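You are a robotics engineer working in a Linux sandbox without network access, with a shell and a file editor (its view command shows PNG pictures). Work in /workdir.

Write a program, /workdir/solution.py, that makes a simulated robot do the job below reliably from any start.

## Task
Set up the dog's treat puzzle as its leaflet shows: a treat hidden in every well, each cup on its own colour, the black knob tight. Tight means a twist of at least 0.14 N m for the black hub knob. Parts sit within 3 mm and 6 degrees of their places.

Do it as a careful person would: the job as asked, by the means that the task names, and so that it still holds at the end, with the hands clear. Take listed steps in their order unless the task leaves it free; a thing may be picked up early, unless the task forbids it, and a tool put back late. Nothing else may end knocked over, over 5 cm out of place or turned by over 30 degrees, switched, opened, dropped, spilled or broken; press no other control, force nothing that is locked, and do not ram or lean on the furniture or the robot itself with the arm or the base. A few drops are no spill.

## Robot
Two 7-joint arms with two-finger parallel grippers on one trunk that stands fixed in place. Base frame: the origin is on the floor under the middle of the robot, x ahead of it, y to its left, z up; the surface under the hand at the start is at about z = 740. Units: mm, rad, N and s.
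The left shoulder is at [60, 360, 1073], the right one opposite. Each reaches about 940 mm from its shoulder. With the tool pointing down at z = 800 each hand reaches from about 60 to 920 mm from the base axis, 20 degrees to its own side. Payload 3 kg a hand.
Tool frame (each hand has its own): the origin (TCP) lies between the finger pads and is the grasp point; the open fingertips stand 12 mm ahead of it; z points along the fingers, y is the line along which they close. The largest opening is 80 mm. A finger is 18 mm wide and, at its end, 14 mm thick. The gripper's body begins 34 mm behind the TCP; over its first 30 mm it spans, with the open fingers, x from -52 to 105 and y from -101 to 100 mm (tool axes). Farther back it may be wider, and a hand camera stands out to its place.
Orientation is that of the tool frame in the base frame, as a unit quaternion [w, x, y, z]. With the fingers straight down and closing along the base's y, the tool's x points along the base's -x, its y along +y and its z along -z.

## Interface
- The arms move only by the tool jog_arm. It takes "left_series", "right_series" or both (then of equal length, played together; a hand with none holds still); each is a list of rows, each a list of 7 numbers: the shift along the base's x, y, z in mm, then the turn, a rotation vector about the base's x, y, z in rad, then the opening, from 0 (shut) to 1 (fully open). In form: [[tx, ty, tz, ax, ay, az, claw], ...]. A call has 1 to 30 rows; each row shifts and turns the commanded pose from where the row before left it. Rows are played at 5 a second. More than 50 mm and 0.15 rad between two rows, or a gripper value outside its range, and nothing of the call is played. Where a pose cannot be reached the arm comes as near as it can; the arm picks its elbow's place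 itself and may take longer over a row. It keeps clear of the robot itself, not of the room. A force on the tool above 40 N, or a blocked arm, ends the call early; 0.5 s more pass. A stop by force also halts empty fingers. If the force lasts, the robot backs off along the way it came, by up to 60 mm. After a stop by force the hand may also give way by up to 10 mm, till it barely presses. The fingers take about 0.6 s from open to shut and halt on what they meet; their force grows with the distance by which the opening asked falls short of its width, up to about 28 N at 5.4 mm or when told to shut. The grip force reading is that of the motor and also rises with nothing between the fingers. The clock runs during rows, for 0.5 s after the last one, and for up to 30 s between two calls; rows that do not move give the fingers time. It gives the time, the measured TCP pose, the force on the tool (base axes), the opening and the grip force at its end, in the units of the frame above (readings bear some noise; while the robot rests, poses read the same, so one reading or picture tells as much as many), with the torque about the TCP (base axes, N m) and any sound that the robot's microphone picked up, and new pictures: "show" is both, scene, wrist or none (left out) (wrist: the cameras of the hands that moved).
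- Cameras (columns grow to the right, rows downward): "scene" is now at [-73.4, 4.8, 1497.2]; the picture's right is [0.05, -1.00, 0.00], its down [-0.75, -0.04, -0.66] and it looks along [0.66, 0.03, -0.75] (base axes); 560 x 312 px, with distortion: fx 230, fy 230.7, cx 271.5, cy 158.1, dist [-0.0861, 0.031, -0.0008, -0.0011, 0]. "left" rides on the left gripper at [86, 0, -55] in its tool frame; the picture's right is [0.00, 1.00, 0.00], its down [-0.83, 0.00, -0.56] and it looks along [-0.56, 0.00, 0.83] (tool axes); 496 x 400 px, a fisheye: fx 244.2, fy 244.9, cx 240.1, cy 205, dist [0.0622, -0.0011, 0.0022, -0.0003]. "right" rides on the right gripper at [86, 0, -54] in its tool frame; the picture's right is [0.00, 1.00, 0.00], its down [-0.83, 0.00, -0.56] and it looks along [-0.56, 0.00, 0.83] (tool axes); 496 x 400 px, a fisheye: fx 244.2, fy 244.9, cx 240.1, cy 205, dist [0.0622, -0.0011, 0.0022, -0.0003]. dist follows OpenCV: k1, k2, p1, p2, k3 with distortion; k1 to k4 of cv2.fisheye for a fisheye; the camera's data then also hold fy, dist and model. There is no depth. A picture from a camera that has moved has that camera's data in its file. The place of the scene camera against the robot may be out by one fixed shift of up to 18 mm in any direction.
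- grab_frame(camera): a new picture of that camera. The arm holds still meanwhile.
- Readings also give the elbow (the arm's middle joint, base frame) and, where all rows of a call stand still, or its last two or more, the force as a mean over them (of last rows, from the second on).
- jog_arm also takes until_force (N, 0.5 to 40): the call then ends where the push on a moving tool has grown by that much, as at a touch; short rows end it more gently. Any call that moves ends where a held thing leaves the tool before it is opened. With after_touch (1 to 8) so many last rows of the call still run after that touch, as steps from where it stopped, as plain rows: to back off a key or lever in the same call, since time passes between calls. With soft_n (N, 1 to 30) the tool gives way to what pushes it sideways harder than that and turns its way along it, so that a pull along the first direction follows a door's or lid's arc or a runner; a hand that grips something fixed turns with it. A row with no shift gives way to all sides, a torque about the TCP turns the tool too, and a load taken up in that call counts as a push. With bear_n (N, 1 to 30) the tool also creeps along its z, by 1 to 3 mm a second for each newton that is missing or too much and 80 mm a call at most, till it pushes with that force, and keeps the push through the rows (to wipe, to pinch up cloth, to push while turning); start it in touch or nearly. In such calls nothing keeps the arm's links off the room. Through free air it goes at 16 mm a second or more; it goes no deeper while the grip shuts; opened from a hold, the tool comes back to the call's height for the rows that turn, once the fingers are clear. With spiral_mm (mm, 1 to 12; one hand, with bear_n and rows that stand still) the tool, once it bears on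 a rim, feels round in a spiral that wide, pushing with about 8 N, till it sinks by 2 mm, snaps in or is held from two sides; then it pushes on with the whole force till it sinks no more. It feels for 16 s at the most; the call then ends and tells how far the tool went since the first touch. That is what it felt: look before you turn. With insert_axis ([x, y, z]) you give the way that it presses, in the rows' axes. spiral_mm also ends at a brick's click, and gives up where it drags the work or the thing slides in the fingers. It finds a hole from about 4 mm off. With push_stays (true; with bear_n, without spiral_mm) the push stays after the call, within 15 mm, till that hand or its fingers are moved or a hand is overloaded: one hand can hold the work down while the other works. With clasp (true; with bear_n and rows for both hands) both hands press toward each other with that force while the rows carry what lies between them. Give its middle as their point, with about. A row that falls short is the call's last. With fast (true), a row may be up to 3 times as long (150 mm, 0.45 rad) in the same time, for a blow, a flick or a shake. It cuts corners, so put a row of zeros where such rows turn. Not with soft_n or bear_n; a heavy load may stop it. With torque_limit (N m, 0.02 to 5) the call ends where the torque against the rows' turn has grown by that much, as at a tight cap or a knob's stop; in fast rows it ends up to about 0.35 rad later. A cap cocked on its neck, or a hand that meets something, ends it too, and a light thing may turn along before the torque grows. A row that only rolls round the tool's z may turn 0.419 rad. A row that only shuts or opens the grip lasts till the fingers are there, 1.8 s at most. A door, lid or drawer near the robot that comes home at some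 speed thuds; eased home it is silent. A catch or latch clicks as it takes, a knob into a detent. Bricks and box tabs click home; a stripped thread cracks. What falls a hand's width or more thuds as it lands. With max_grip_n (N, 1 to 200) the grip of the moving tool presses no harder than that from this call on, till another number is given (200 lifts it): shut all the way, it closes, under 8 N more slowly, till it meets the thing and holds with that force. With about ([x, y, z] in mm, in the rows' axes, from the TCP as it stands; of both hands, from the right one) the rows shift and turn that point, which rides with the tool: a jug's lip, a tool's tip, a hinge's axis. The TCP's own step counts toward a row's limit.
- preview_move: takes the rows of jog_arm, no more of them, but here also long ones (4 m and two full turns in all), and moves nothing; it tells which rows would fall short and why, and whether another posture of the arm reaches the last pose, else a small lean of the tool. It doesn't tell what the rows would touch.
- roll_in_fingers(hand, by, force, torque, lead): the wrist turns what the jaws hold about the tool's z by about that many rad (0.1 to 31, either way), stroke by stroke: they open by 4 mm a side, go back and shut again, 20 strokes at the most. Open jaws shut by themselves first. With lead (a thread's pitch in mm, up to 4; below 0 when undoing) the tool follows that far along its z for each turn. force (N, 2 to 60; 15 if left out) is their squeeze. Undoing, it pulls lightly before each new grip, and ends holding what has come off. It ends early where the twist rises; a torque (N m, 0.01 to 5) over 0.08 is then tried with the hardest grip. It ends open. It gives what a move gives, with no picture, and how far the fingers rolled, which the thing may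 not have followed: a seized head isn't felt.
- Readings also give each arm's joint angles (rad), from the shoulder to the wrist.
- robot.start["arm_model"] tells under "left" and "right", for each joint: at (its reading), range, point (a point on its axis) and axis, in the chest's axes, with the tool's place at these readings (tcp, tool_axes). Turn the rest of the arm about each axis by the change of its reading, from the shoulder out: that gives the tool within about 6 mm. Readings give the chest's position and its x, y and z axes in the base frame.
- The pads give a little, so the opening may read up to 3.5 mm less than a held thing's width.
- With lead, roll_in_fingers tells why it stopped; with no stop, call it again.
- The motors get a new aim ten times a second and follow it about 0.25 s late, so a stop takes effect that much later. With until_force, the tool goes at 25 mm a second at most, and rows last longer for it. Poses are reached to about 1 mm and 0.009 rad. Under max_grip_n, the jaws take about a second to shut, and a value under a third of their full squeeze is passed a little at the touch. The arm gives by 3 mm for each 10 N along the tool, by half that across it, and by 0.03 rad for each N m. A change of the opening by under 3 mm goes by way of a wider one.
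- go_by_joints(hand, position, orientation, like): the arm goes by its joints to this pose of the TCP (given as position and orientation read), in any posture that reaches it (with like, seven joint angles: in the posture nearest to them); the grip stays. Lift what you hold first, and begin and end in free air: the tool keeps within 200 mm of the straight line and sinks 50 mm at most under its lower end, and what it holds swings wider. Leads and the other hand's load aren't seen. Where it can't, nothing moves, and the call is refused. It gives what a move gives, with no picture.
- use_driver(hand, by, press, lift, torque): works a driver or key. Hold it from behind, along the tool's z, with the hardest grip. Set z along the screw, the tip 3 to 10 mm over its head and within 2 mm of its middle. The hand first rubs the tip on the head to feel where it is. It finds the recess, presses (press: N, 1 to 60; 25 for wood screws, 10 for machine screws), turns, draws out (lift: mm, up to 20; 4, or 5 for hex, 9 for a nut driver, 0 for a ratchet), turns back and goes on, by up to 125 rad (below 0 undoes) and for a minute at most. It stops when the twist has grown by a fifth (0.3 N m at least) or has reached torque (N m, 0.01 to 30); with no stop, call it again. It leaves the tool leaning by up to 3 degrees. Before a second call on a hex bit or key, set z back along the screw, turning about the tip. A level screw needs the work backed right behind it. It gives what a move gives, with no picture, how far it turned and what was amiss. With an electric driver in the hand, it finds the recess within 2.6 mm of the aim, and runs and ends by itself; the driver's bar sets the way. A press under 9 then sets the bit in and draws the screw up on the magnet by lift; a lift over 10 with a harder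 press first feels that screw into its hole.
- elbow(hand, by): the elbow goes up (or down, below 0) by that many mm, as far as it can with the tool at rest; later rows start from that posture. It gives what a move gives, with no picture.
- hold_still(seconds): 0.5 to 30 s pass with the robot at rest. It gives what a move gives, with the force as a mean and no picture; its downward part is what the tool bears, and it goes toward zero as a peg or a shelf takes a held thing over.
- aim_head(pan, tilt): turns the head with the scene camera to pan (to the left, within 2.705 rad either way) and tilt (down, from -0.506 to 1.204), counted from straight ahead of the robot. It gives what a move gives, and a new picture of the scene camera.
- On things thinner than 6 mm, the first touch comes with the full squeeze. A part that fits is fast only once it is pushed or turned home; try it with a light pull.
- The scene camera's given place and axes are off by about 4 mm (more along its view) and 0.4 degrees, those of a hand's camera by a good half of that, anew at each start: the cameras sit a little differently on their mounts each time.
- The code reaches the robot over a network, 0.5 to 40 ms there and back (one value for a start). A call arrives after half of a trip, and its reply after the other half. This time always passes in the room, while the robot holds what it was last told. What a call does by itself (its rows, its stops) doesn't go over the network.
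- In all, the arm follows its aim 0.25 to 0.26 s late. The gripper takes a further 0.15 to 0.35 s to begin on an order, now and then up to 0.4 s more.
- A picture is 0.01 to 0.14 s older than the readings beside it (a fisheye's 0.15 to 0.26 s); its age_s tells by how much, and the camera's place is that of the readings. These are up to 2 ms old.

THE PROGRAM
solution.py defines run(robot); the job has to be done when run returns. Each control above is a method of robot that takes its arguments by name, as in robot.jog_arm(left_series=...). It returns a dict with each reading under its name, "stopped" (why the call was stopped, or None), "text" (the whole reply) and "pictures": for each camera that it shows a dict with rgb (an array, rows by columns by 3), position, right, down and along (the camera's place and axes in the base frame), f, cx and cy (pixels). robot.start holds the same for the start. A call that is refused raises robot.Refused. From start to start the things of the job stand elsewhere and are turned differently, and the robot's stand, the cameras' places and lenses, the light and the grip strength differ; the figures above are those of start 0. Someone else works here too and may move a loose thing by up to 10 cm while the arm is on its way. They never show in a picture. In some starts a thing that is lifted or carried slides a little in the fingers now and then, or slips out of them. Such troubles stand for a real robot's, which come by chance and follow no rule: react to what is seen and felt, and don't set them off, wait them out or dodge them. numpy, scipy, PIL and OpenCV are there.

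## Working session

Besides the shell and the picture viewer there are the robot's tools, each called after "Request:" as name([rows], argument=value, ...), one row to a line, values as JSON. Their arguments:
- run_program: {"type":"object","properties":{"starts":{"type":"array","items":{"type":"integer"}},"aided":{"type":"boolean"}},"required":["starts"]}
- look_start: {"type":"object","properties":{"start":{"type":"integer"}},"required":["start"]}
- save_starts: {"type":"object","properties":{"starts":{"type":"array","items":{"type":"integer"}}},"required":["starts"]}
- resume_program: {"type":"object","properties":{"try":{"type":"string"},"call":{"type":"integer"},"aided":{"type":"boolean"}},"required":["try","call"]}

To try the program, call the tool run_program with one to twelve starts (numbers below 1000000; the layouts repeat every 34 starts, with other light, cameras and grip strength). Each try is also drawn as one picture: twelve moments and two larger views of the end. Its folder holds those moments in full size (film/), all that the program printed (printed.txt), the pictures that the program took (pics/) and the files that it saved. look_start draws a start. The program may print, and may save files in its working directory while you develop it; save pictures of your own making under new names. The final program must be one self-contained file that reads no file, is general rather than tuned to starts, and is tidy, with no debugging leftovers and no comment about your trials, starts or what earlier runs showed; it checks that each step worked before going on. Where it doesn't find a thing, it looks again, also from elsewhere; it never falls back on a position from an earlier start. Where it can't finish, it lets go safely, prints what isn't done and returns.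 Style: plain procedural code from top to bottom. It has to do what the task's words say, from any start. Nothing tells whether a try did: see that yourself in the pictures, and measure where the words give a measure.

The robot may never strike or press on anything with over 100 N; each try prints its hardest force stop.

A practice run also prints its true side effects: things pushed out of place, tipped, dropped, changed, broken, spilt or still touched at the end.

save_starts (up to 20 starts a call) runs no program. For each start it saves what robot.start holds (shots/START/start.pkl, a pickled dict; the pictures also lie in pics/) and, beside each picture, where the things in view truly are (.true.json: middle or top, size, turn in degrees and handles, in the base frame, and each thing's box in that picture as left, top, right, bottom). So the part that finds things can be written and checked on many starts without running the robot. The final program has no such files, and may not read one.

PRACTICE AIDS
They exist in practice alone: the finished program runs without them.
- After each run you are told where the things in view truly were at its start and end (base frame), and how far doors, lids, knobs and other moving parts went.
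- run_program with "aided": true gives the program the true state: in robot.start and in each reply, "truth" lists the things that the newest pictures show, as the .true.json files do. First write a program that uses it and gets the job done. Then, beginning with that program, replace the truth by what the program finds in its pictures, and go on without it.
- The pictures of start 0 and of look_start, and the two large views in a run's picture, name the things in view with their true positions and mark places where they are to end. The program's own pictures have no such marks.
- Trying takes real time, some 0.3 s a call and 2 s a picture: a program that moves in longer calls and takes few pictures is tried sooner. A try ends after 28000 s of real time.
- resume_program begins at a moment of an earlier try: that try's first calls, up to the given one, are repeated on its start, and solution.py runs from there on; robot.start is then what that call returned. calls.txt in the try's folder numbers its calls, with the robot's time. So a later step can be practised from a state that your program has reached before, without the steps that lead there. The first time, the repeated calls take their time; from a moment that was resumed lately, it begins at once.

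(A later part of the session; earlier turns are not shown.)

```bash
cd /workdir; cat src/f_survey.py src/e_find.py
```

```text
# ---------------------------------------------------------------- the base and the survey

# Views of the base: the wrist's turn in degrees, the tool's lean, the distance, where in the picture.
BASE_VIEWS = ((45, 0, 260, 0.45), (100, 0, 190, 0.6), (20, 0.4, 210, 0.4), (-20, 0, 180, 0.5), (-80, 0, 190, 0.6),
              (-130, 0.3, 200, 0.5))
# Places over a hand's half of the table, for the first survey and for the next.
TABLE_VIEWS = ((30, 200), (-140, 200), (-310, 200)), ((-20, 310), (-30, 70), (-220, 50), (-240, 310))


def base_from_above(picture):
    """The rough pose of the base: the blue patch of its size on a map of the deck's plane."""
    cell, corner = 3, np.array([250, -600, S['deck']])
    cells = corner + cell * np.stack([*np.mgrid[:270, :400], np.zeros((270, 400))], -1)
    if picture['model'] == 'fisheye':
        pixels = project(dict(picture, pose=given_pose(picture)), cells)
    else:
        lens = np.array([[picture['f'], 0, picture['cx']], [0, picture['fy'], picture['cy']], [0, 0, 1]])
        q = to_local(given_pose(picture), cells).reshape(-1, 3)
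        pixels = cv2.projectPoints(q, np.zeros(3), np.zeros(3), lens, np.array(picture['dist']))[0].reshape(270, 400, 2)
    rgb = cv2.remap(picture['rgb'], pixels.astype(np.float32), None, cv2.INTER_LINEAR).astype(float) + 8
    blue = (rgb[..., 2] > 1.6 * rgb[..., 0]) & (rgb[..., 1] > rgb[..., 0]) & (rgb[..., 2] > 1.15 * rgb[..., 1])
    blue = cv2.morphologyEx(blue.astype(np.uint8), cv2.MORPH_OPEN, np.ones((2, 2)))
    blue = cv2.morphologyEx(blue, cv2.MORPH_CLOSE, np.ones((7, 7)))
    for contour in cv2.findContours(blue, cv2.RETR_EXTERNAL, cv2.CHAIN_APPROX_SIMPLE)[0]:
        middle, sides, angle = cv2.minAreaRect(contour[:, 0, ::-1].astype(np.float32) * cell)
        if abs(min(sides) - 205) < 30 and abs(max(sides) - 252) < 30:
            return corner + [*middle, 0], turn(Z * wrap(angle * DEG, np.pi / 2))
    return None


def find_base(pictures):
    """The rough pose of the base, from these pictures or else from new ones of the head's camera."""
    for pose in filter(None, map(base_from_above, pictures)):
        return pose
    if S['working']:
        park(S['working'])
    for pan, tilt in ((0, 0.85), (0.3, 0.7), (-0.3, 0.7), (0, 1.1), (0, 0.55)):
        pose = base_from_above(S['robot'].aim_head(pan=pan, tilt=tilt)['pictures']['scene'])
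        if pose:
            return pose
    raise Stuck('the base is not to be seen')


def views_of_base(hand):
    poses = [view_pose(hand, S['base'][0], span, wrist * SIDE[hand] * DEG, lean, (-aim, 0, 1))
             for wrist, lean, span, aim in BASE_VIEWS]
    return [picture for picture in (look_from(hand, pose) for pose in poses) if picture]


def views_of_table(hand):
    """Pictures of a hand's half of the table, from other places than at the last survey."""
    corner, pictures = to_world(S['bench'], [170, 330 * SIDE[hand], -20]), []
    for _ in range(2):
        pictures += filter(None, [look_at(hand, corner, pictures, 230 - 30 * (S['surveys'] % 3))])
    for x, y in TABLE_VIEWS[S['surveys'] % 2]:
        pictures += filter(None, [look_from(hand, (to_world(S['bench'], [x, y * SIDE[hand], 200]), DOWN))])
    return pictures


def fit_mount(pictures, height_spread):
    """Fit the base's pose and a camera's mounting together. Returns the mounting's correction."""
    spread = [20, 20, height_spread, FIXED, FIXED, 0.1]
    rough = fit(pictures, BASE_MARKS, S['base'], spread, (12, 8, 5))[0]
    pose, shares, mount = fit(pictures, BASE_MARKS, rough, spread, (8, 5, 3, 2, 2), mount_spread=[3] * 3 + [0.006] * 3)
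    if len(pictures) < 3 or np.percentile(shares, 25) < 0.5:
        raise Stuck("the base's outline doesn't fit the pictures")
    S['base'] = pose
    if norm(pose[0] - S['bench'][0]) < 28:
        S['bench'] = pose
    return mount


def touch_deck(hand):
    """The height of the deck, felt with shut fingers on a bare spot."""
    spot = to_world(S['base'], [-35, 45 * SIDE[hand], 22]), S['base'][1] @ DOWN
    touched = travel(hand, spot, 0) and not nudge(hand, -16 * Z, 0.8, until_force=2)
    height = tool(hand)[0][2] - 12.4
    nudge(hand, 20 * Z)
    if not touched or abs(height - S['base'][0][2]) > 3.5:
        raise Stuck('the deck is not where the pictures show it')
    return height


def ring_of(colour, pictures):
    """Where on the base the ring of this colour is."""
    def share(at):
        top = to_world(S['base'], lathe([(16, 6)], *at)[0])
        return sum(cv2.remap(cue(picture, colour), project(picture, top)[None].astype(np.float32), None, 1).sum()
                   for picture in pictures)

    return max(RING_WELLS, key=share)


def calibrate():
    """Measure the base, its rings and the mounting of both hand cameras. Returns pictures of the whole table."""
    hands = sorted(HANDS, key=lambda hand: SIDE[hand] * S['base'][0][1])
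    S['working'], of_base, of_table, mounts = hands[1], {}, {}, {}
    for hand in hands:
        of_base[hand] = views_of_base(hand)
        fit_mount(of_base[hand], 8)
        of_table[hand] = views_of_table(hand)
    S['deck'] = touch_deck(hands[1])
    S['base'] = np.array([*S['base'][0][:2], S['deck']]), S['base'][1]
    for hand in hands:
        mounts[hand] = fit_mount(of_base[hand] + of_table[hand][-3:-1], FIXED)
        for picture in of_base[hand] + of_table[hand]:
            picture['pose'] = compose(picture['pose'], mounts[hand])
    rings = {colour: ring_of(colour, of_base['left'] + of_base['right']) for colour in CUPS}
    if len(set(rings.values())) < len(CUPS):
        raise Stuck("the rings' colours can't be told apart")
    S.update(mount=mounts, rings=rings)
    return of_table['left'] + of_table['right']


def get_bearings():
    """Find the base, calibrate on it and find the parts."""
    S['bench'] = S['base'] = find_base([S['reading']['pictures'][name] for name in ('left', 'right', 'scene')])
    for tries_left in (2, 1, 0):
        try:
            return update(calibrate(), S['bench'][0], np.inf)
        except Stuck:
            if not tries_left:
                raise
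            S['base'] = find_base([])


def move_base(pose):
    """Note the base's new pose; the parts that are set go with it."""
    for part in S['parts']:
        if part['place']:
            part['pose'] = compose(pose, compose(inverse(S['base']), part['pose']))
    S['base'] = pose


def follow_base(pictures):
    """Correct the pose of the base, which stands loose. Returns whether it is about where it was."""
    views = []
    for picture in pictures:
        held = S['held'][picture['hand']]
        things = S['parts'] + ([dict(kind=held[0], pose=compose(picture['tool'], held[1]))] if held else [])
        views.append(dict(picture, hidden=silhouette(picture, solids_of(things), 3)))
    tries = [fit(views, BASE_MARKS, S['base'], [reaches[0]] * 2 + [FIXED] * 3 + [reaches[0] / 200], reaches)
             for reaches in ((5, 3, 2, 2), (18, 12, 8, 5, 3, 2, 2))]
    pose, shares, _ = max(tries, key=lambda found: found[1].sum())
    fits = shares.sum() > 0.5 * len(pictures)
    if fits:
        move_base(pose)
    return fits


def locate_base(hand):
    """Find the base afresh, wherever it has been moved."""
    pictures = two_views(hand, S['base'][0], 240)
    if not follow_base(pictures):
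        move_base(find_base(pictures))
        if not follow_base(two_views(hand, S['base'][0], 240)):
            raise Stuck("the base's outline doesn't fit the pictures")


def loose(kind):
    return [part for part in S['parts'] if part['kind'] == kind and not part['place']]


def wanted(kind):
    """How many parts of a kind are not yet set."""
    return COUNT[kind] - sum(1 for part in S['parts'] if part['kind'] == kind and part['place'])


def forget(part):
    S['parts'] = [other for other in S['parts'] if other is not part]


def update(pictures, middle, radius):
    """Bring what is known of the loose parts round a point up to date."""
    found = find_parts(pictures, middle, radius, [kind for kind in SHAPE if wanted(kind)])
    taken = boxed(solids_of(found) + leaflet())
    for part in [part for part in S['parts'] if not part['place']]:
        at = part['pose'][0]
        views = [picture for picture in pictures if in_view(picture, at, WIDTH[part['kind']] / 2)
                 and norm(picture['pose'][0] - at) < 400]
        if gap(at[None], taken) < 5 or len(views) > 1 and filled(MARKS[part['kind']], views, part['pose']) < 0.2:
            forget(part)
    for part in found:
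        if len(loose(part['kind'])) < wanted(part['kind']) or part['score'] > 1.65:
            S['parts'].append(part)


def survey():
    """Look over the whole table again."""
    S['surveys'] += 1
    hands = sorted(HANDS, key=lambda hand: hand != S['working'])
    update([picture for hand in hands for picture in views_of_table(hand)], S['bench'][0], np.inf)


def nearest_hand(point):
    """The hand to look at a point with."""
    return min(HANDS, key=lambda hand: norm(point - shoulder(hand)) - 100 * (hand == S['working']))


def two_views(hand, point, span=170):
    pictures = []
    for _ in range(2):
        pictures += filter(None, [look_at(hand, point, pictures, span)])
    return pictures


def inspect(hand, part):
    """Measure a part and its neighbours from two sides. Returns the part as it is now, and the pictures."""
    point, pictures = part['pose'][0], two_views(hand, part['pose'][0])
    for _ in range(3):
        update(pictures[-2:], point, 125)
        there = [other for other in loose(part['kind']) if norm(other['pose'][0] - point) < 20]
        if not there:
            return None, pictures
        if there[0] is not part and there[0].get('sure'):
            return there[0], pictures[-2:]
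        pictures += filter(None, [look_at(hand, point, pictures)])
    forget(there[0])
    return None, pictures


# ---------------------------------------------------------------- finding the parts

AREA = dict(treat=(130, 1800), cover=(600, 9000), peg=(170, 2800), wheel=(3000, 22000), knob=(250, 2800),
            green=(600, 6000), yellow=(600, 6000), red=(600, 6000))  # of a part's patch in a picture, in mm2
ORIENTED = 'cover', 'wheel'
FIXED = 1e-4


def in_view(picture, point, radius):
    """Whether a ball lies wholly in the free part of a picture."""
    ring = point + radius * grid([-0.7, 0.7], [-0.7, 0.7], [0]) @ picture['pose'][1].T
    at = np.round(project(picture, np.vstack([ring, point]))).astype(int)
    inside = np.all(at >= 0) and np.all(at < picture['free'].shape[::-1])
    return bool(inside and picture['free'][at[:, 1], at[:, 0]].all())


def spots(picture, kind):
    """The rough places of the patches in a picture that may be loose parts of this kind."""
    alike = solids_of([part for part in S['parts'] if part['place'] and part['kind'] == kind])
    alike += [(leaflet()[0][0], block((0, 315), (-211, 211), [0]))]
    if kind == 'peg':
        alike += [(S['base'], piece) for piece in RAILS + [POST]]
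    if kind == 'knob':
        alike += [(S['base'], lathe([(13, 0)], *at)) for at in WELLS]
    mask = ((cue(picture, kind) > 0.5) & picture['free'] & ~silhouette(picture, alike, 2)).astype(np.uint8)
    mask = cv2.morphologyEx(cv2.morphologyEx(mask, cv2.MORPH_CLOSE, np.ones((3, 3))), cv2.MORPH_OPEN, np.ones((4, 4)))
    _, _, stats, middles = cv2.connectedComponentsWithStats(mask)
    found = []
    for area, middle in zip(stats[1:, 4], middles[1:]):
        for level in (0, BOARD_Z, TABLE_Z):
            point = hit(picture, middle, S['bench'][0][2] + level + HEIGHT[kind] / 2)
            if floor_at(point) > S['bench'][0][2] + level - 4:
                break
        area = area * (norm(point - picture['pose'][0]) / picture['f']) ** 2
        on_table = gap(point[None] - 100 * Z, boxed([(S['bench'], TABLE)])) < 12
        if on_table and AREA[kind][0] < area < AREA[kind][1]:
            found.append(point)
    return found


def attitudes(kind):
    """Ways in which a part may stand, and ways in which it may lean or lie."""
    standing = [turn(Z * yaw * DEG) for yaw in ((0, 45, 90, 135) if kind in ORIENTED else (0,))]
    tilts = dict(treat=(45, 90), peg=(88,), wheel=(180,), cover=(110, 180)).get(kind, (35, 90, 180))
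    fallen = [turn(Z * way * np.pi / 3) @ turn(Y * tilt * DEG) for tilt in tilts
              for way in range(3 if tilt == 180 or (kind, tilt) == ('treat', 90) else 6)]
    return standing, fallen


def stand(kind, pictures, point, R):
    """Fit a part that stands upright on whatever is under it."""
    spin = 0.5 if kind in ORIENTED else FIXED
    for reaches in ((9, 6, 4), (3, 2, 2)):
        point = np.array([*point[:2], floor_at(point) + HEIGHT[kind] / 2])
        (point, R), shares, _ = fit(pictures, MARKS[kind], (point, R), [10, 10, 0.5, FIXED, FIXED, spin], reaches)
    return (point, R), shares


def doubt(kind, pose):
    """How unlikely it is that a part rests like this."""
    points, tilt = corners_of(kind, pose), tilt_of(pose) / DEG
    level = np.ptp(floor_at(pose[0] + 1.2 * (points - pose[0]))) == 0
    leaning = abs(wrap(tilt, 90)) > 9
    return (0.03 + 0.02 * max(0, abs(gap(points, boxed(ground()))) - 1.5) + 0.1 * (level and leaning)
            + 0.07 * (tilt < 7) + 0.08 * (tilt > 120 and kind != 'treat'))


def tidied(kind, pose):
    """A round part's pose with its y level; a treat with its top up or, if it lies, away from the board."""
    if kind in ORIENTED:
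        return pose
    up = pose[1][:, 2]
    if kind == 'treat':
        up = up * np.sign(up[2] if abs(up[2]) > 0.25 else up @ X * (pose[0] - S['bench'][0]) @ X + 1e-9)
    way = np.arctan2(up[1], up[0]) if up[2] < 0.999 else 0
    return pose[0], turn(Z * way) @ turn(Y * np.arccos(np.clip(up[2], -1, 1)))


def measure(kind, pictures, point):
    """The pose of a part near a point, and for each picture the share of its outline that fits."""
    standing, fallen = attitudes(kind)
    pose, shares = max((stand(kind, pictures, point, R) for R in standing), key=lambda found: found[1].mean())
    if shares.mean() < (0.9 if len(pictures) > 1 else 0.7):
        def merit(found):
            return found[1].mean() - doubt(kind, found[0])

        free = [10, 10, 10 if len(pictures) > 1 else 3] + [0.4] * 3
        starts = [pose] + [(point, R) for R in standing + fallen]
        tries = sorted((fit(pictures, MARKS[kind], start, free, (9, 6, 4, 3)) for start in starts), key=merit)
        best = max((fit(pictures, MARKS[kind], found[0], free, (3, 2, 2)) for found in tries[-3:]), key=merit)
        if merit(best) > shares.mean():
            pose, shares = best[:2]
    return tidied(kind, pose), shares


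def filled(marks, pictures, pose):
    """The share of a part's patch in the pictures that has the part's colour."""
    (colour, shape, _), shares = marks[0], []
    for picture in pictures:
        patch = silhouette(picture, [(pose, piece) for piece in shape]) & picture['free']
        patch &= ~picture.get('hidden', ~patch)
        shares.append(cue(picture, colour)[patch].sum() / max(patch.sum(), 1))
    return np.mean(shares)


def crossing(pictures, points):
    """The point nearest to the lines from each picture's camera through its point."""
    A, b = 0.01 * np.eye(3), 0.01 * np.mean(points, 0)
    for picture, point in zip(pictures, points):
        ray = (point - picture['pose'][0]) / norm(point - picture['pose'][0])
        across = np.eye(3) - np.outer(ray, ray)
        A, b = A + across, b + across @ point
    return np.linalg.solve(A, b)


def find_parts(pictures, middle, radius, kinds):
    """The loose parts that the pictures show within radius of middle, the best fitting first."""
    found = []
    for kind in kinds:
        seen = [(k, point) for k, picture in enumerate(pictures) for point in spots(picture, kind)
                if norm((point - middle)[:2]) < radius and in_view(picture, point, WIDTH[kind] / 2)]
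        while seen:
            group = {}
            for k, point in sorted(seen, key=lambda entry: norm(entry[1] - seen[0][1])):
                if k not in group and norm(point - seen[0][1]) < 8 + 0.7 * WIDTH[kind]:
                    group[k] = point
            seen = [(k, point) for k, point in seen if group.get(k) is not point]
            point = crossing([pictures[k] for k in group], list(group.values()))
            views = [view for k, view in enumerate(pictures) if k in group or in_view(view, point, WIDTH[kind])]
            views = sorted(views, key=lambda picture: norm(picture['pose'][0] - point))[:3]
            pose, shares = measure(kind, views, point)
            afloat, fill = gap(corners_of(kind, pose), boxed(ground())), filled(MARKS[kind], views, pose)
            if shares.mean() > 0.45 and fill > 0.45 and afloat > -9:
                found.append(dict(kind=kind, pose=shifted(pose, -Z * afloat * (abs(afloat) < 4)), place=None,
                                  score=shares.mean() + fill + 0.1 * min(len(views), 2),
                                  sure=len(views) > 1 and shares.min() > 0.45))
    parts = []
    for part in sorted(found, key=lambda part: -part['score']):
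        if gap(part['pose'][0][None], boxed(solids_of(parts) + leaflet())) > 5:
            parts.append(part)
    return parts
```

```bash
cd /workdir; cat src/c_camera.py src/d_fit.py src/z_dev.py; cat dg.py lg.sh vw.py rl.py ed.py
```

```text
# ---------------------------------------------------------------- cameras

def project(picture, points):
    """The pixels at which a hand camera sees points."""
    q = to_local(picture['pose'], points)
    r = np.hypot(q[..., 0], q[..., 1]) + 1e-9
    angle = np.arctan2(r, q[..., 2])
    scale = angle * np.polyval([*picture['dist'][::-1], 1], angle ** 2) / r
    return q[..., :2] * scale[..., None] * [picture['f'], picture['fy']] + [picture['cx'], picture['cy']]


def rays(picture, pixels):
    """The directions in which a hand camera sees pixels."""
    q = (np.asarray(pixels, float) - [picture['cx'], picture['cy']]) / [picture['f'], picture['fy']]
    r = angle = norm(q, axis=-1, keepdims=True) + 1e-9
    for _ in range(6):
        angle = r / np.polyval([*picture['dist'][::-1], 1], angle ** 2)
    return np.concatenate([q / r * np.sin(angle), np.cos(angle)], -1) @ picture['pose'][1].T


def given_pose(picture):
    u, _, vt = np.linalg.svd(np.array([picture['right'], picture['down'], picture['along']], float).T)
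    return np.array(picture['position'], float), u @ vt


def look(hand):
    """Take a picture with a hand's camera."""
    picture = dict(S['robot'].grab_frame(camera=hand)['pictures'][hand])
    picture.update(hand=hand, tool=tool(hand), opening=S['reading'][hand + '_grip_width'])
    picture['pose'] = compose(given_pose(picture), S['mount'][hand])
    return prepare(picture)


def look_from(hand, pose):
    """Take a picture from a pose, drawn in to where the arm reaches; None if there is no room for the hand."""
    pose = shifted(pose, turn(Z * bearing(hand, pose[0])) @ X * min(0, spare_reach(hand, pose) - 12))
    if gap(to_world(pose, hand_points(60)), obstacles()) < 22 or not can_travel(hand, pose):
        return None
    travel(hand, pose, None if S['held'][hand] else 60)
    return look(hand)


def view_pose(hand, target, span, wrist, lean, aim):
    """The tool pose that shows a target from span away, in the direction aim of the tool frame."""
    outward = turn(Z * bearing(hand, target)) @ X
    R = turn(np.cross(outward, Z) * lean) @ turn(Z * (middle_yaw(hand, target) + wrist)) @ DOWN
    return target - R @ (CAMERA + span * np.array(aim) / norm(aim)), R


def look_at(hand, target, earlier=(), span=170):
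    """Take a picture of a point from above, from another side than in the earlier pictures."""
    here, boxes, options = tool(hand), obstacles(), []
    for lean in (0, 0.35, 0.7):
        for wrist in np.arange(-135, 136, 22.5) * DEG:
            for aim in ((-0.7, 0, 1), (-0.15, 0, 1), (-0.45, 0.55, 1), (-0.45, -0.55, 1)):
                for farther in (0, 60, 130):
                    pose = view_pose(hand, target, span + farther, wrist, lean, aim)
                    sight = (to_world(pose, CAMERA) - target) / (span + farther)
                    alike = max([sight @ (p['pose'][0] - target) / norm(p['pose'][0] - target) for p in earlier] + [0])
                    cost = (abs(wrist - wrist_turn(hand, here)) + 2 * lean + farther / 25
                            + 12 * max(0, np.arccos(sight[2]) - 0.65) + 12 * max(0, 0.7 - np.arccos(min(alike, 1))))
                    if spare_reach(hand, pose) > 12 and abs(wrist_turn(hand, pose)) < WRIST_RANGE:
                        options.append((cost, pose))
    for _, pose in sorted(options, key=lambda option: option[0])[:150]:
        sight_line = np.linspace(to_world(pose, CAMERA), target, 14)[:-3]
        picture = gap(sight_line, boxes) > 12 and look_from(hand, pose)
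        if picture:
            return picture
    return None


# ---------------------------------------------------------------- colours and outlines

# Limits of log(red / green), log(blue / green) and log brightness, each against the wood's.
COLOUR = dict(treat=((0.24, 0.85), (-0.5, 0.45), (-9, -0.2)), cover=((0.24, 9), (-9, -0.35), (-9, 9)),
              peg=((-0.4, 0.08), (0.16, 0.6), (-0.45, 9)), wheel=((0.0, 9), (0.6, 9), (-9, 9)),
              knob=((-0.45, 0.3), (-0.4, 0.62), (-9, -0.45)), green=((-9, -0.35), (-9, 0.2), (-9, 9)),
              yellow=((-0.35, 0.33), (-9, -0.3), (-9, 9)), red=((0.62, 9), (-0.5, 0.6), (-1.5, 9)),
              reddish=((0.17, 9), (-9, 0.3), (-9, 9)), grey=((-0.4, 0.08), (0.16, 0.6), (-1.5, 9)))


def pixel_grid(picture, step=1):
    rows, columns = picture['rgb'].shape[:2]
    return np.stack(np.meshgrid(np.arange(0, columns, step), np.arange(0, rows, step)), -1)


def hit(picture, pixels, height):
    """Where the rays of pixels meet a level plane (far away if they don't)."""
    ray, eye = rays(picture, pixels), picture['pose'][0]
    return eye + ray * ((height - eye[2]) / np.minimum(ray[..., 2], -1e-3))[..., None]


def silhouette(picture, solids, margin=0):
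    """The pixels that solids cover."""
    mask = np.zeros(picture['rgb'].shape[:2], np.uint8)
    for pose, piece in solids:
        if np.all(to_local(picture['pose'], to_world(pose, piece[0]))[:, 2] > -100):
            pixels = rim(picture, pose, piece[0], 4)[1]
            cv2.fillPoly(mask, [np.round(pixels).astype(np.int32)], 1)
    return cv2.dilate(mask, np.ones((2 * margin + 1, 2 * margin + 1))) > 0


def prepare(picture):
    """Note which pixels are not hidden by the hand, and their colours against the wood."""
    pixels = pixel_grid(picture)
    middle = (pixels - [picture['cx'], picture['cy']]) / picture['f']
    fingers = [(picture['tool'], block((-10, 10), (s * picture['opening'] / 2, s * (picture['opening'] / 2 + t)), zs))
               for s in (1, -1) for t, zs in ((17, (12, -12)), (28, (-12, -40)))]
    picture['free'] = (norm(middle, axis=-1) < 1.15) & (middle[..., 1] < 0.7 - 0.17 * middle[..., 0] ** 2)
    picture['free'] &= ~silhouette(picture, fingers, 3)
    logs = np.log(cv2.GaussianBlur(picture['rgb'].astype(np.float32), (0, 0), 0.7) + 6)
    ratios = np.stack([logs[..., 0] - logs[..., 1], logs[..., 2] - logs[..., 1], logs.max(2)], -1)
    at = to_local(S['bench'], hit(picture, pixels[::4, ::4], S['bench'][0][2] + BOARD_Z))
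    wood = picture['free'][::4, ::4] & (np.abs(at[..., 0] + 150) < 290) & (np.abs(at[..., 1]) < 400)
    wood &= np.abs(ratios[::4, ::4, 1] + 0.45) < 0.35
    if wood.sum() > 300:
        S['wood'][picture['hand']] = np.median(ratios[::4, ::4][wood], 0)
    picture['colour'] = ratios - S['wood'][picture['hand']]
    picture['light'] = (picture['rgb'].astype(np.float32) / 255) ** 2.2
    picture['cues'] = {'rail': picture['light'][..., 0], 'hole': -picture['light'][..., 2]}
    return picture


def cue(picture, kind):
    """An image that is high on things of this kind: from 0 to 1 for the parts."""
    if kind not in picture['cues']:
        low, high = np.array(COLOUR[kind], np.float32).T
        margin = np.minimum(picture['colour'] - low, high - picture['colour']) / np.float32([0.2, 0.2, 0.5])
        if kind == 'knob':  # shadows on wood are dark too, but less blue
            margin[..., 2] = np.minimum(margin[..., 2], (picture['colour'] @ np.float32([0, 2, -1]) - 1.4) / 0.6)
        picture['cues'][kind] = np.clip(margin.min(2) + 0.5, 0, 1)
    return picture['cues'][kind]


def rim(picture, pose, corners, spacing):
    """Points along the outline of a convex piece, with their pixels and outward normals."""
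    sight = to_world(pose, corners) - picture['pose'][0]
    ahead = sight.mean(0) / norm(sight.mean(0))
    across = np.cross(ahead, picture['pose'][1][:, 1])
    flat = np.c_[sight @ across, sight @ np.cross(ahead, across)] / np.maximum(sight @ ahead, 1)[:, None]
    loop = corners[cv2.convexHull(1000 * flat.astype(np.float32), returnPoints=False)[:, 0]]
    loop = np.vstack([loop, loop[:1]])
    lengths = np.r_[0, np.cumsum(norm(np.diff(project(picture, to_world(pose, loop)), axis=0), axis=1))]
    steps = np.linspace(0, lengths[-1], max(8, int(lengths[-1] / spacing)), endpoint=False)
    points = np.stack([np.interp(steps, lengths, loop[:, k]) for k in range(3)], 1)
    pixels = project(picture, to_world(pose, points))
    normals = (np.roll(pixels, -1, 0) - np.roll(pixels, 1, 0)) @ [[0, -1], [1, 0]]
    normals *= np.sign(np.sum(normals * (pixels - pixels.mean(0)))) / (norm(normals, axis=1, keepdims=True) + 1e-9)
    return points, pixels, normals


def outline(picture, pose, shape, hidden=None):
    """The points of a shape's outline that are in plain view, with their pixels and outward normals."""
    rims = [rim(picture, pose, piece[0], 2.5) for piece in shape]
    found = []
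    for points, pixels, normals in rims:
        at = np.round(pixels + 1.5 * normals).astype(int)
        keep = np.all((at > 3) & (at < np.array(picture['free'].shape[::-1]) - 4), axis=1)
        for mask in [picture['free']] + ([] if hidden is None else [~hidden]):
            keep[keep] = mask[at[keep, 1], at[keep, 0]]
        for _, other, _ in rims:
            if other is not pixels:
                near = keep & np.all((at > other.min(0)) & (at < other.max(0)), axis=1)
                loop = other.astype(np.float32)
                keep[near] = [cv2.pointPolygonTest(loop, (int(u), int(v)), False) < 0 for u, v in at[near]]
        found.append((points[keep], pixels[keep], normals[keep]))
    return [np.concatenate(column) for column in zip(*found)]


def slopes(image, pixels, normals, offsets):
    """How fast an image falls outward, at these offsets along each normal."""
    at = (pixels[:, None] + normals[:, None] * np.r_[offsets[0] - 1, offsets[0] - 0.5, offsets, offsets[-1] + 0.5,
                                                     offsets[-1] + 1][:, None]).astype(np.float32)
    line = cv2.remap(image, at, None, cv2.INTER_LINEAR, borderMode=cv2.BORDER_REPLICATE)
    return (line[:, :-4] + line[:, 1:-3] - line[:, 3:-1] - line[:, 4:]) / 3


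def peaks(strength, offsets, reach):
    """The offset of the peak in each row, near ones preferred, and its height."""
    rows = np.arange(len(strength))
    best = np.argmax((strength * np.exp(-0.5 * (offsets / reach) ** 2))[:, 2:-2], 1) + 2
    best += np.argmax(np.stack([strength[rows, best + k] for k in (-1, 0, 1)]), 0) - 1
    before, top, after = (strength[rows, best + k] for k in (-1, 0, 1))
    return offsets[best] + 0.25 * np.clip((after - before) / (2 * top - before - after + 1e-9), -2, 2), top


def edges(picture, kind, pixels, normals, reach):
    """How far out along each normal the edge of a thing lies, and how clear it is (0 to 1)."""
    offsets = np.arange(-reach - 1, reach + 1.1, 0.5)
    found, top = peaks(slopes(cue(picture, kind), pixels, normals, offsets), offsets, reach)
    if kind not in COLOUR:
        return found, np.clip(top / (0.3 * np.percentile(top, 75) + 0.002), 0, 1)
    if reach <= 3:
        near = np.arange(-2.5, 2.6, 0.5)
        change = norm(slopes(picture['light'] ** 0.7, pixels + normals * found[:, None], normals, near), axis=2)
        found = found + peaks(change, near, 1.5)[0]
    return found, np.clip(top / 0.12 - 0.25, 0, 1)


def fit(pictures, features, start, spread, reaches, axes=np.eye(3), mount_spread=None):
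    """Move a thing from the pose start till its outlines lie on the pictures' edges.

    features lists (kind of cue, shape, 1 for the thing or -1 for a gap in it). spread tells how far the thing may be
    from start, along and about the axes. With mount_spread the camera's mounting is fitted as well.
    Returns the pose, for each picture the share of the outline that fits, and the mounting's correction.
    """
    spread = np.r_[spread, 0.4, [] if mount_spread is None else mount_spread]
    x = np.zeros(len(spread))

    def state(x):
        pose = start[0] + axes @ x[:3], turn(axes @ x[3:6]) @ start[1]
        if mount_spread is None:
            return pose, pictures, None
        mount = x[7:10], turn(x[10:])
        return pose, [dict(picture, pose=compose(picture['pose'], mount)) for picture in pictures], mount

    def misses(x):
        pose, views, _ = state(x)
        return np.concatenate([np.sum((project(views[k], to_world(pose, points)) - edge) * normals, 1) + x[6]
                               for k, points, edge, normals, _ in seen])

    for reach in reaches:
        pose, views, _ = state(x)
        seen = []
        for k, view in enumerate(views):
            for kind, shape, sign in features:
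                points, pixels, normals = outline(view, pose, shape, view.get('hidden'))
                normals = normals * sign
                if len(points):
                    offset, clear = edges(view, kind, pixels, normals, reach)
                    seen.append((k, points, pixels + normals * offset[:, None], normals, clear))
        if not seen:
            return start, np.zeros(len(pictures)), None
        clear = np.concatenate([entry[4] for entry in seen])
        miss = misses(x)
        slope = np.stack([misses(x + step) - miss for step in np.diag(spread * 1e-3)], 1) * 1e3
        change = np.zeros(len(x))
        for _ in range(3):
            weight = 0.3 * clear / (1 + ((miss + slope @ change) / max(0.6, reach / 3)) ** 2)
            change = -np.linalg.solve(slope.T @ (slope * weight[:, None]) + np.eye(len(x)),
                                      slope.T @ (weight * miss) + x / spread)
        x = x + change * spread
    good = clear * np.exp(-0.5 * (misses(x) / 1.2) ** 2)
    which = np.concatenate([np.full(len(entry[1]), entry[0]) for entry in seen])
    pose, _, mount = state(x)
    return pose, np.array([good[which == k].sum() / max(np.sum(which == k), 12) for k in range(len(pictures))]), mount


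BASE_MARKS = [
    ('rail', [block((-12, 85), (y + 15 * s, y + 27 * s), [9.7]) for y in (TRACK_Y, -TRACK_Y) for s in (1, -1)], 1),
    ('hole', RINGS + [lathe([(14.5, -1)], *at) for at in OPEN_WELLS], 1),
    ('hole', [lathe([(6.8, -1)], *at) for at in PEG_HOLES], 1)]
# Glare washes a cover out and shade darkens a peg, so their outlines are traced with wider limits of colour.
MARKS = {kind: [(dict(cover='reddish', peg='grey').get(kind, kind), shape, 1)] for kind, shape in SHAPE.items()}
MARKS['wheel'].append(('wheel', [lathe([(12.3, -7)], x) for x in (29, -29)], -1))


# ================= development only
import pickle, time, traceback
np.set_printoptions(precision=1, suppress=True, linewidth=200)
_F = open('log.txt', 'w'); _PICS = []; _D = dict(depth=0, calls=0, truth=None, t=0)
def log(*a):
    _F.write(f"{_D['t']:6.1f} #{_D['calls']} " + ' ' * _D['depth'] + ' '.join(map(str, a)) + '\n'); _F.flush()
def _kind(name):
    w = name.split(); return w[0] if w[-1] == 'cup' else w[-1]
def _rel(p): return np.asarray(p) - (S['bench'][0] if 'bench' in S else 0)
def _true(kind, p):
    T = [t for t in _D['truth'] or [] if kind in t['name'] and 'centre' in t]
    if not T: return ''
    t = min(T, key=lambda t: norm(np.array(t['centre']) - p))
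    return f"err{p - np.array(t['centre'])} t{t['tilt']} y{t['yaw']}"
def _show(v):
    if isinstance(v, tuple) and len(v) == 2 and isinstance(v[1], np.ndarray) and v[1].shape == (3, 3):
        R = v[1] @ DOWN if v[1][2, 2] < -0.3 else v[1]; l, y = lean_and_yaw(R)
        return f"({_rel(v[0]) if norm(v[0]) > 400 else v[0]} l{norm(l) / DEG:.0f} y{y / DEG:.1f})"
        if 'rgb' in v: return 'pic'
        if 'kind' in v: return f"{v['kind']}{_show(v['pose'])} s{v.get('score', 0):.2f} {_true(v['kind'], v['pose'][0])}"
        return '{' + ' '.join(f'{k}:{_show(x)}' for k, x in v.items()) + '}'
    if isinstance(v, (list, tuple)): return '[' + ' '.join(map(_show, v)) + ']'
    if isinstance(v, float): return f'{v:.1f}'
    return str(v)
class _Robot:
    def __init__(self, robot): self.robot = robot; self.start = robot.start; self.Refused = robot.Refused
    def __getattr__(self, name):
        def call(**kw):
            _D['calls'] += 1
            try: r = getattr(self.robot, name)(**kw)
            except self.Refused as e: log('REFUSED', name, e); raise
            _D['t'] = r.get('time', _D['t'])
            if r.get('truth'): _D['truth'] = r['truth']['things'] if isinstance(r['truth'], dict) else r['truth']
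            known = ('time', 'left_', 'right_', 'chest', 'head', 'left j', 'right j')
            text = ' / '.join(l for l in r['text'].split('\n') if not l.startswith(known))
            h = kw.get('hand') or ('left' if 'left_series' in kw else 'right')
            if 'left_joint angles' in r:
                _D.setdefault('q', []).append((_D['calls'], r['left_joint angles'], r['right_joint angles']))
                if 'bench' in S: _D['room'] = min(_D.get('room', 999), elbow_room('left', np.array([r['left_joint angles']]))[0])
            if name == 'preview_move':
                if 'fall short' in text: log('PREVIEW', text[:300])
            elif name != 'grab_frame' and (r.get('stopped') or name not in ('jog_arm', 'go_by_joints') or 'leant' in text or 'touch' in text or 'bear_n' in kw or 'sound' in text or 'short' in text):
                if 'changed by as much' in text: text = 'TOUCH ' + text.split('as the tool got')[-1]
                log('>', name, {k: v for k, v in kw.items() if 'series' not in k}, _rel(r[h + '_position']), 'F', r[h + '_ft_force'], 'T', r[h + '_wrist_torque'], 'w', r[h + '_grip_width'], '|', r.get('stopped') and 'STOP', text[:420])
            return r
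        return call
def _wrap(name, after=None, before=False):
    f = globals()[name]
    def g(*a, **k):
        if before: log(name, *([before(*a)] if callable(before) else [_show(x) for x in a]))
        _D['depth'] += 1
        try: r = f(*a, **k)
        finally: _D['depth'] -= 1
        note = after(r, *a, **k) if after else _show(r)
        if note is not None: log(name, '->', note)
        return r
    globals()[name] = g
def _pic(r, hand):
    _PICS.append(dict(call=_D['calls'], truth=_D['truth'], base=S['base'], bench=S['bench'], held=S['held'][hand], mount=S['mount'][hand], wood=dict(S['wood']),
                      parts=[dict(p) for p in S['parts']], **{k: v for k, v in r.items() if k not in ('rgb', 'free', 'colour', 'light', 'cues')}))
_fit = fit
def fit(*a, **k):
    r = _fit(*a, **k); _D.setdefault('shares', []).append(r[1]); del _D['shares'][:-4]; return r
def _q(n=1): return ' '.join(str(np.round(q * 100).astype(int)) for q in _D['shares'][-n:])
_wrap('look', _pic)
_wrap('fit_mount', lambda r, p, s: f"{S['base'][0]} yaw {lean_and_yaw(S['base'][1])[1] / DEG:.2f} mount {r[0]} {turn_vector(r[1]) / DEG} {_q()}")
_wrap('touch_deck'); _wrap('survey', before=True); _wrap('look_for_lost', before=True); _wrap('put_away', before=True)
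_wrap('update', lambda r, p, m, radius: '\n        '.join([''] + [_show(q) for q in S['parts'] if not q['place']]) if radius > 200 else None)
_wrap('inspect', lambda r, h, p: h + ' ' + (_show(r[0]) if r[0] else 'GONE ' + _show(p)))
_wrap('make_plan', lambda r, *a: r and f"{r['hand']} {_show(r['grip'])} o{r['opening']} {_show(r['relay'])}" or 'NONE')
_wrap('still_there', lambda r, h, p, _: f"{r[0] - p['pose'][0]} {_true(p['kind'], r[0])} {_q()} fill{_D.get('fill', 0):.2f}" if r else f"MOVED {_q()} fill{_D.get('fill', 0):.2f} {_true(p['kind'], p['pose'][0])}")
_wrap('pick', lambda r, p, plan, _: f"{r} w{S['reading'][plan['hand'] + '_grip_width']} {_show(S['held'][plan['hand']])}")
_wrap('check_hold', lambda r, p: f"{_show(S['held'][p['hand']][1])} pitch{np.arcsin(S['held'][p['hand']][1][1][0, 2]) / DEG:.1f} {_true(S['held'][p['hand']][0], compose(p['tool'], S['held'][p['hand']][1])[0])} {_q(4)}")
_wrap('follow_base', lambda r, p, *a: f"{r} {S['base'][0]} y{lean_and_yaw(S['base'][1])[1] / DEG:.2f} {_q()}")
_wrap('settle', lambda r, h, p, *a: f"{r} {tool(h)[0] - p[0]}" if not r or norm(tool(h)[0] - p[0]) > 1.2 else None)
_wrap('lower', lambda r, h, rel, *a: f"{r:.1f} {_show(rel)} xy{(compose(tool(h), S['held'][h][1])[0] - rel[0])[:2]}")
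_wrap('travel', lambda r, h, e, *a: None if r else f"FAILED {h} {_show(e)} {_show(tool(h))} {S['reading'][h + '_joint angles']}")
_wrap('offset_of', lambda r, p, _: f"{p['kind']} {r and _show(r)} {_q()} fill{_D.get('fill', 0):.2f} goal-true {_true(p['kind'], p['pose'][0])}")
_wrap('filled', lambda r, *a: _D.update(fill=r))
_wrap('bring', lambda *a: None, before=lambda k, p, b: f"{k} {p} barred {len(b)}")
_wrap('check', lambda r, k, p: None if r else f'NOT SET {k} {p}')
_wrap('insert', lambda r, *a: None if r else 'INSERT FAILED')
for _n in ('locate_base', 'search', 'clear_hands', 'review', 'tighten', 'slide_home', 'screw_home'): _wrap(_n, lambda *a: None, before=True)
_wrap('turn_wheel', lambda *a: None, before=lambda w, y: f'{y / DEG:.1f}')
_wrap('ring_of', lambda r, c, p: f'{c} {r}')
_wrap('swing_elbow', lambda r, h, sw: f"{h} {len(sw)} {np.round(sw[-1], 2).tolist()} got {S['reading'][h + '_joint angles']}")
_wrap('put_down', lambda *a: None, before=True)
_run = run
def run(robot):
    t0 = time.time()
    try: _run(_Robot(robot))
    except Exception: log(traceback.format_exc()); print(traceback.format_exc()[-600:])
    log('real', time.time() - t0, 'cpu', time.process_time(), 'room', _D.get('room')); pickle.dump(_PICS, open('log.pkl', 'wb'))
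import sys,glob,re
pat=re.compile(r'leant|blocked|FAILED|NOT SET|MOVED|GONE|put_away|look_for_lost \w|REFUSED|sound|held thing|NONE|survey$|locate_base|tighten|turn_wheel|Traceback|pick -> False|follow_base -> False|spiral|out of reach|touched|force limit')
for d in sorted(glob.glob(f'runs/{sys.argv[1]}*')):
    try: L=open(d+'/log.txt').read().split('\n')
    except FileNotFoundError: continue
    last=[l for l in L if ' real ' in l]
    print('==',d[5:],open(d+'/printed.txt').read().strip()[-200:].replace('\n',' / '),'|',re.sub(r'(\.\d)\d+',r'\1',last[-1].strip()) if last else '', 'previews',sum('PREVIEW' in l for l in L),'swings',sum('swing_elbow' in l for l in L),'relays',sum('put_down' in l for l in L))
    n=0
    for l in L:
        if pat.search(l) and 'PREVIEW' not in l:
            n+=1
            if n<=int(sys.argv[2] if len(sys.argv)>2 else 14):
                l=re.sub(r' F \[.*?\] T \[.*?\]','',l); l=re.sub(r' +',' ',l).split(' ',2)[-1] if l.startswith(' ') else re.sub(r' +',' ',l).split(' ',1)[-1]
                print('   ',l[:150])
    if n>14: print('    ...',n)
#!/bin/bash
# lg.sh run [from [to]] : log lines by call number
awk -v a=${2:-0} -v b=${3:-99999} '{ if (match($2,/^#[0-9]+$/)) n=substr($2,2)+0; if (n>=a && n<=b) print }' runs/$1/log.txt | grep -v '^        [a-z]' | sed -E "s/ F \[[^]]*\] T \[[^]]*\]//; s/jog_arm //; s/\{'until_force': ([0-9]+)\}/uf\1/; s/ +/ /g; s/\| STOP TOUCH/TOUCH/; s/^ *[0-9.]+ //" | cut -c1-${W:-170}
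import sys; sys.path.insert(0,'/workdir')
from rl import *
L=load(sys.argv[1]); ims=[np.array(Image.open(L[int(c)]['file']).convert('RGB')) for c in sys.argv[2:]]
while len(ims)%3: ims.append(ims[0]*0)
Image.fromarray(np.vstack([np.hstack(ims[i:i+3]) for i in range(0,len(ims),3)])).save('/workdir/view/v.png')
from t5 import *
from PIL import Image
def load(run):
    L={}
    F=sorted((f for f in glob.glob(f'runs/{run}/pics/*.png') if '/000_' not in f and 'scene' not in f),key=lambda f:int(f.split('/')[-1].split('_')[0]))
    for p,f in zip(pickle.load(open(f'runs/{run}/log.pkl','rb')),F):
        p['file']=f; L[p['call']]=p
    return L
def pic(p):
    q=dict(p); q['rgb']=np.array(Image.open(p['file']).convert('RGB')); s.S.update(base=p['base'],bench=p['bench'],wood=dict(p['wood']),parts=[dict(x) for x in p['parts']],held={p['hand']:p['held']})
    return s.prepare(q)
def before(L,call,n): return [pic(L[c]) for c in sorted(c for c in L if c<=call)[-n:]]
def show(p,marks,pose,size=300,z=2):
    c=s.project(p,pose[0]); A=np.array([[z,0,size/2-c[0]*z],[0,z,size/2-c[1]*z]],float)
    im=cv2.warpAffine(p['rgb'],A,(size,size),flags=cv2.INTER_CUBIC)
    for k,sh,sg in marks:
        _,px,nn=s.outline(p,pose,sh,p.get('hidden'))
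        if not len(px): continue
        o,w=s.edges(p,k,px,nn*sg,2)
        for q,a,b in zip(px,o,w): cv2.circle(im,tuple(int(v) for v in (q*z+A[:,2]).round()),1,(0,255,0) if b>.6 and abs(a)<1.2 else (255,0,255) if b>.6 else (0,200,255),-1)
    return im
def sub(f,a,b,n=1):
    f=f if '/' in f else __import__('glob').glob(f'/workdir/src/{f}_*.py')[0]
    s=open(f).read(); assert s.count(a)>=1,(f,a); assert n!=1 or s.count(a)==1,(f,a,s.count(a)); open(f,'w').write(s.replace(a,b))
def redef(f,name,new):
    import re,glob
    f=f if '/' in f else glob.glob(f'/workdir/src/{f}_*.py')[0]
    s=open(f).read(); i=s.index(f'def {name}('); m=re.search(r'\n\n\n(?=\S)',s[i:]); j=i+m.start()+1 if m else len(s)
    open(f,'w').write(s[:i]+new.strip('\n')+'\n'+s[j:] if new.strip() else s[:i]+s[j+2:])
```

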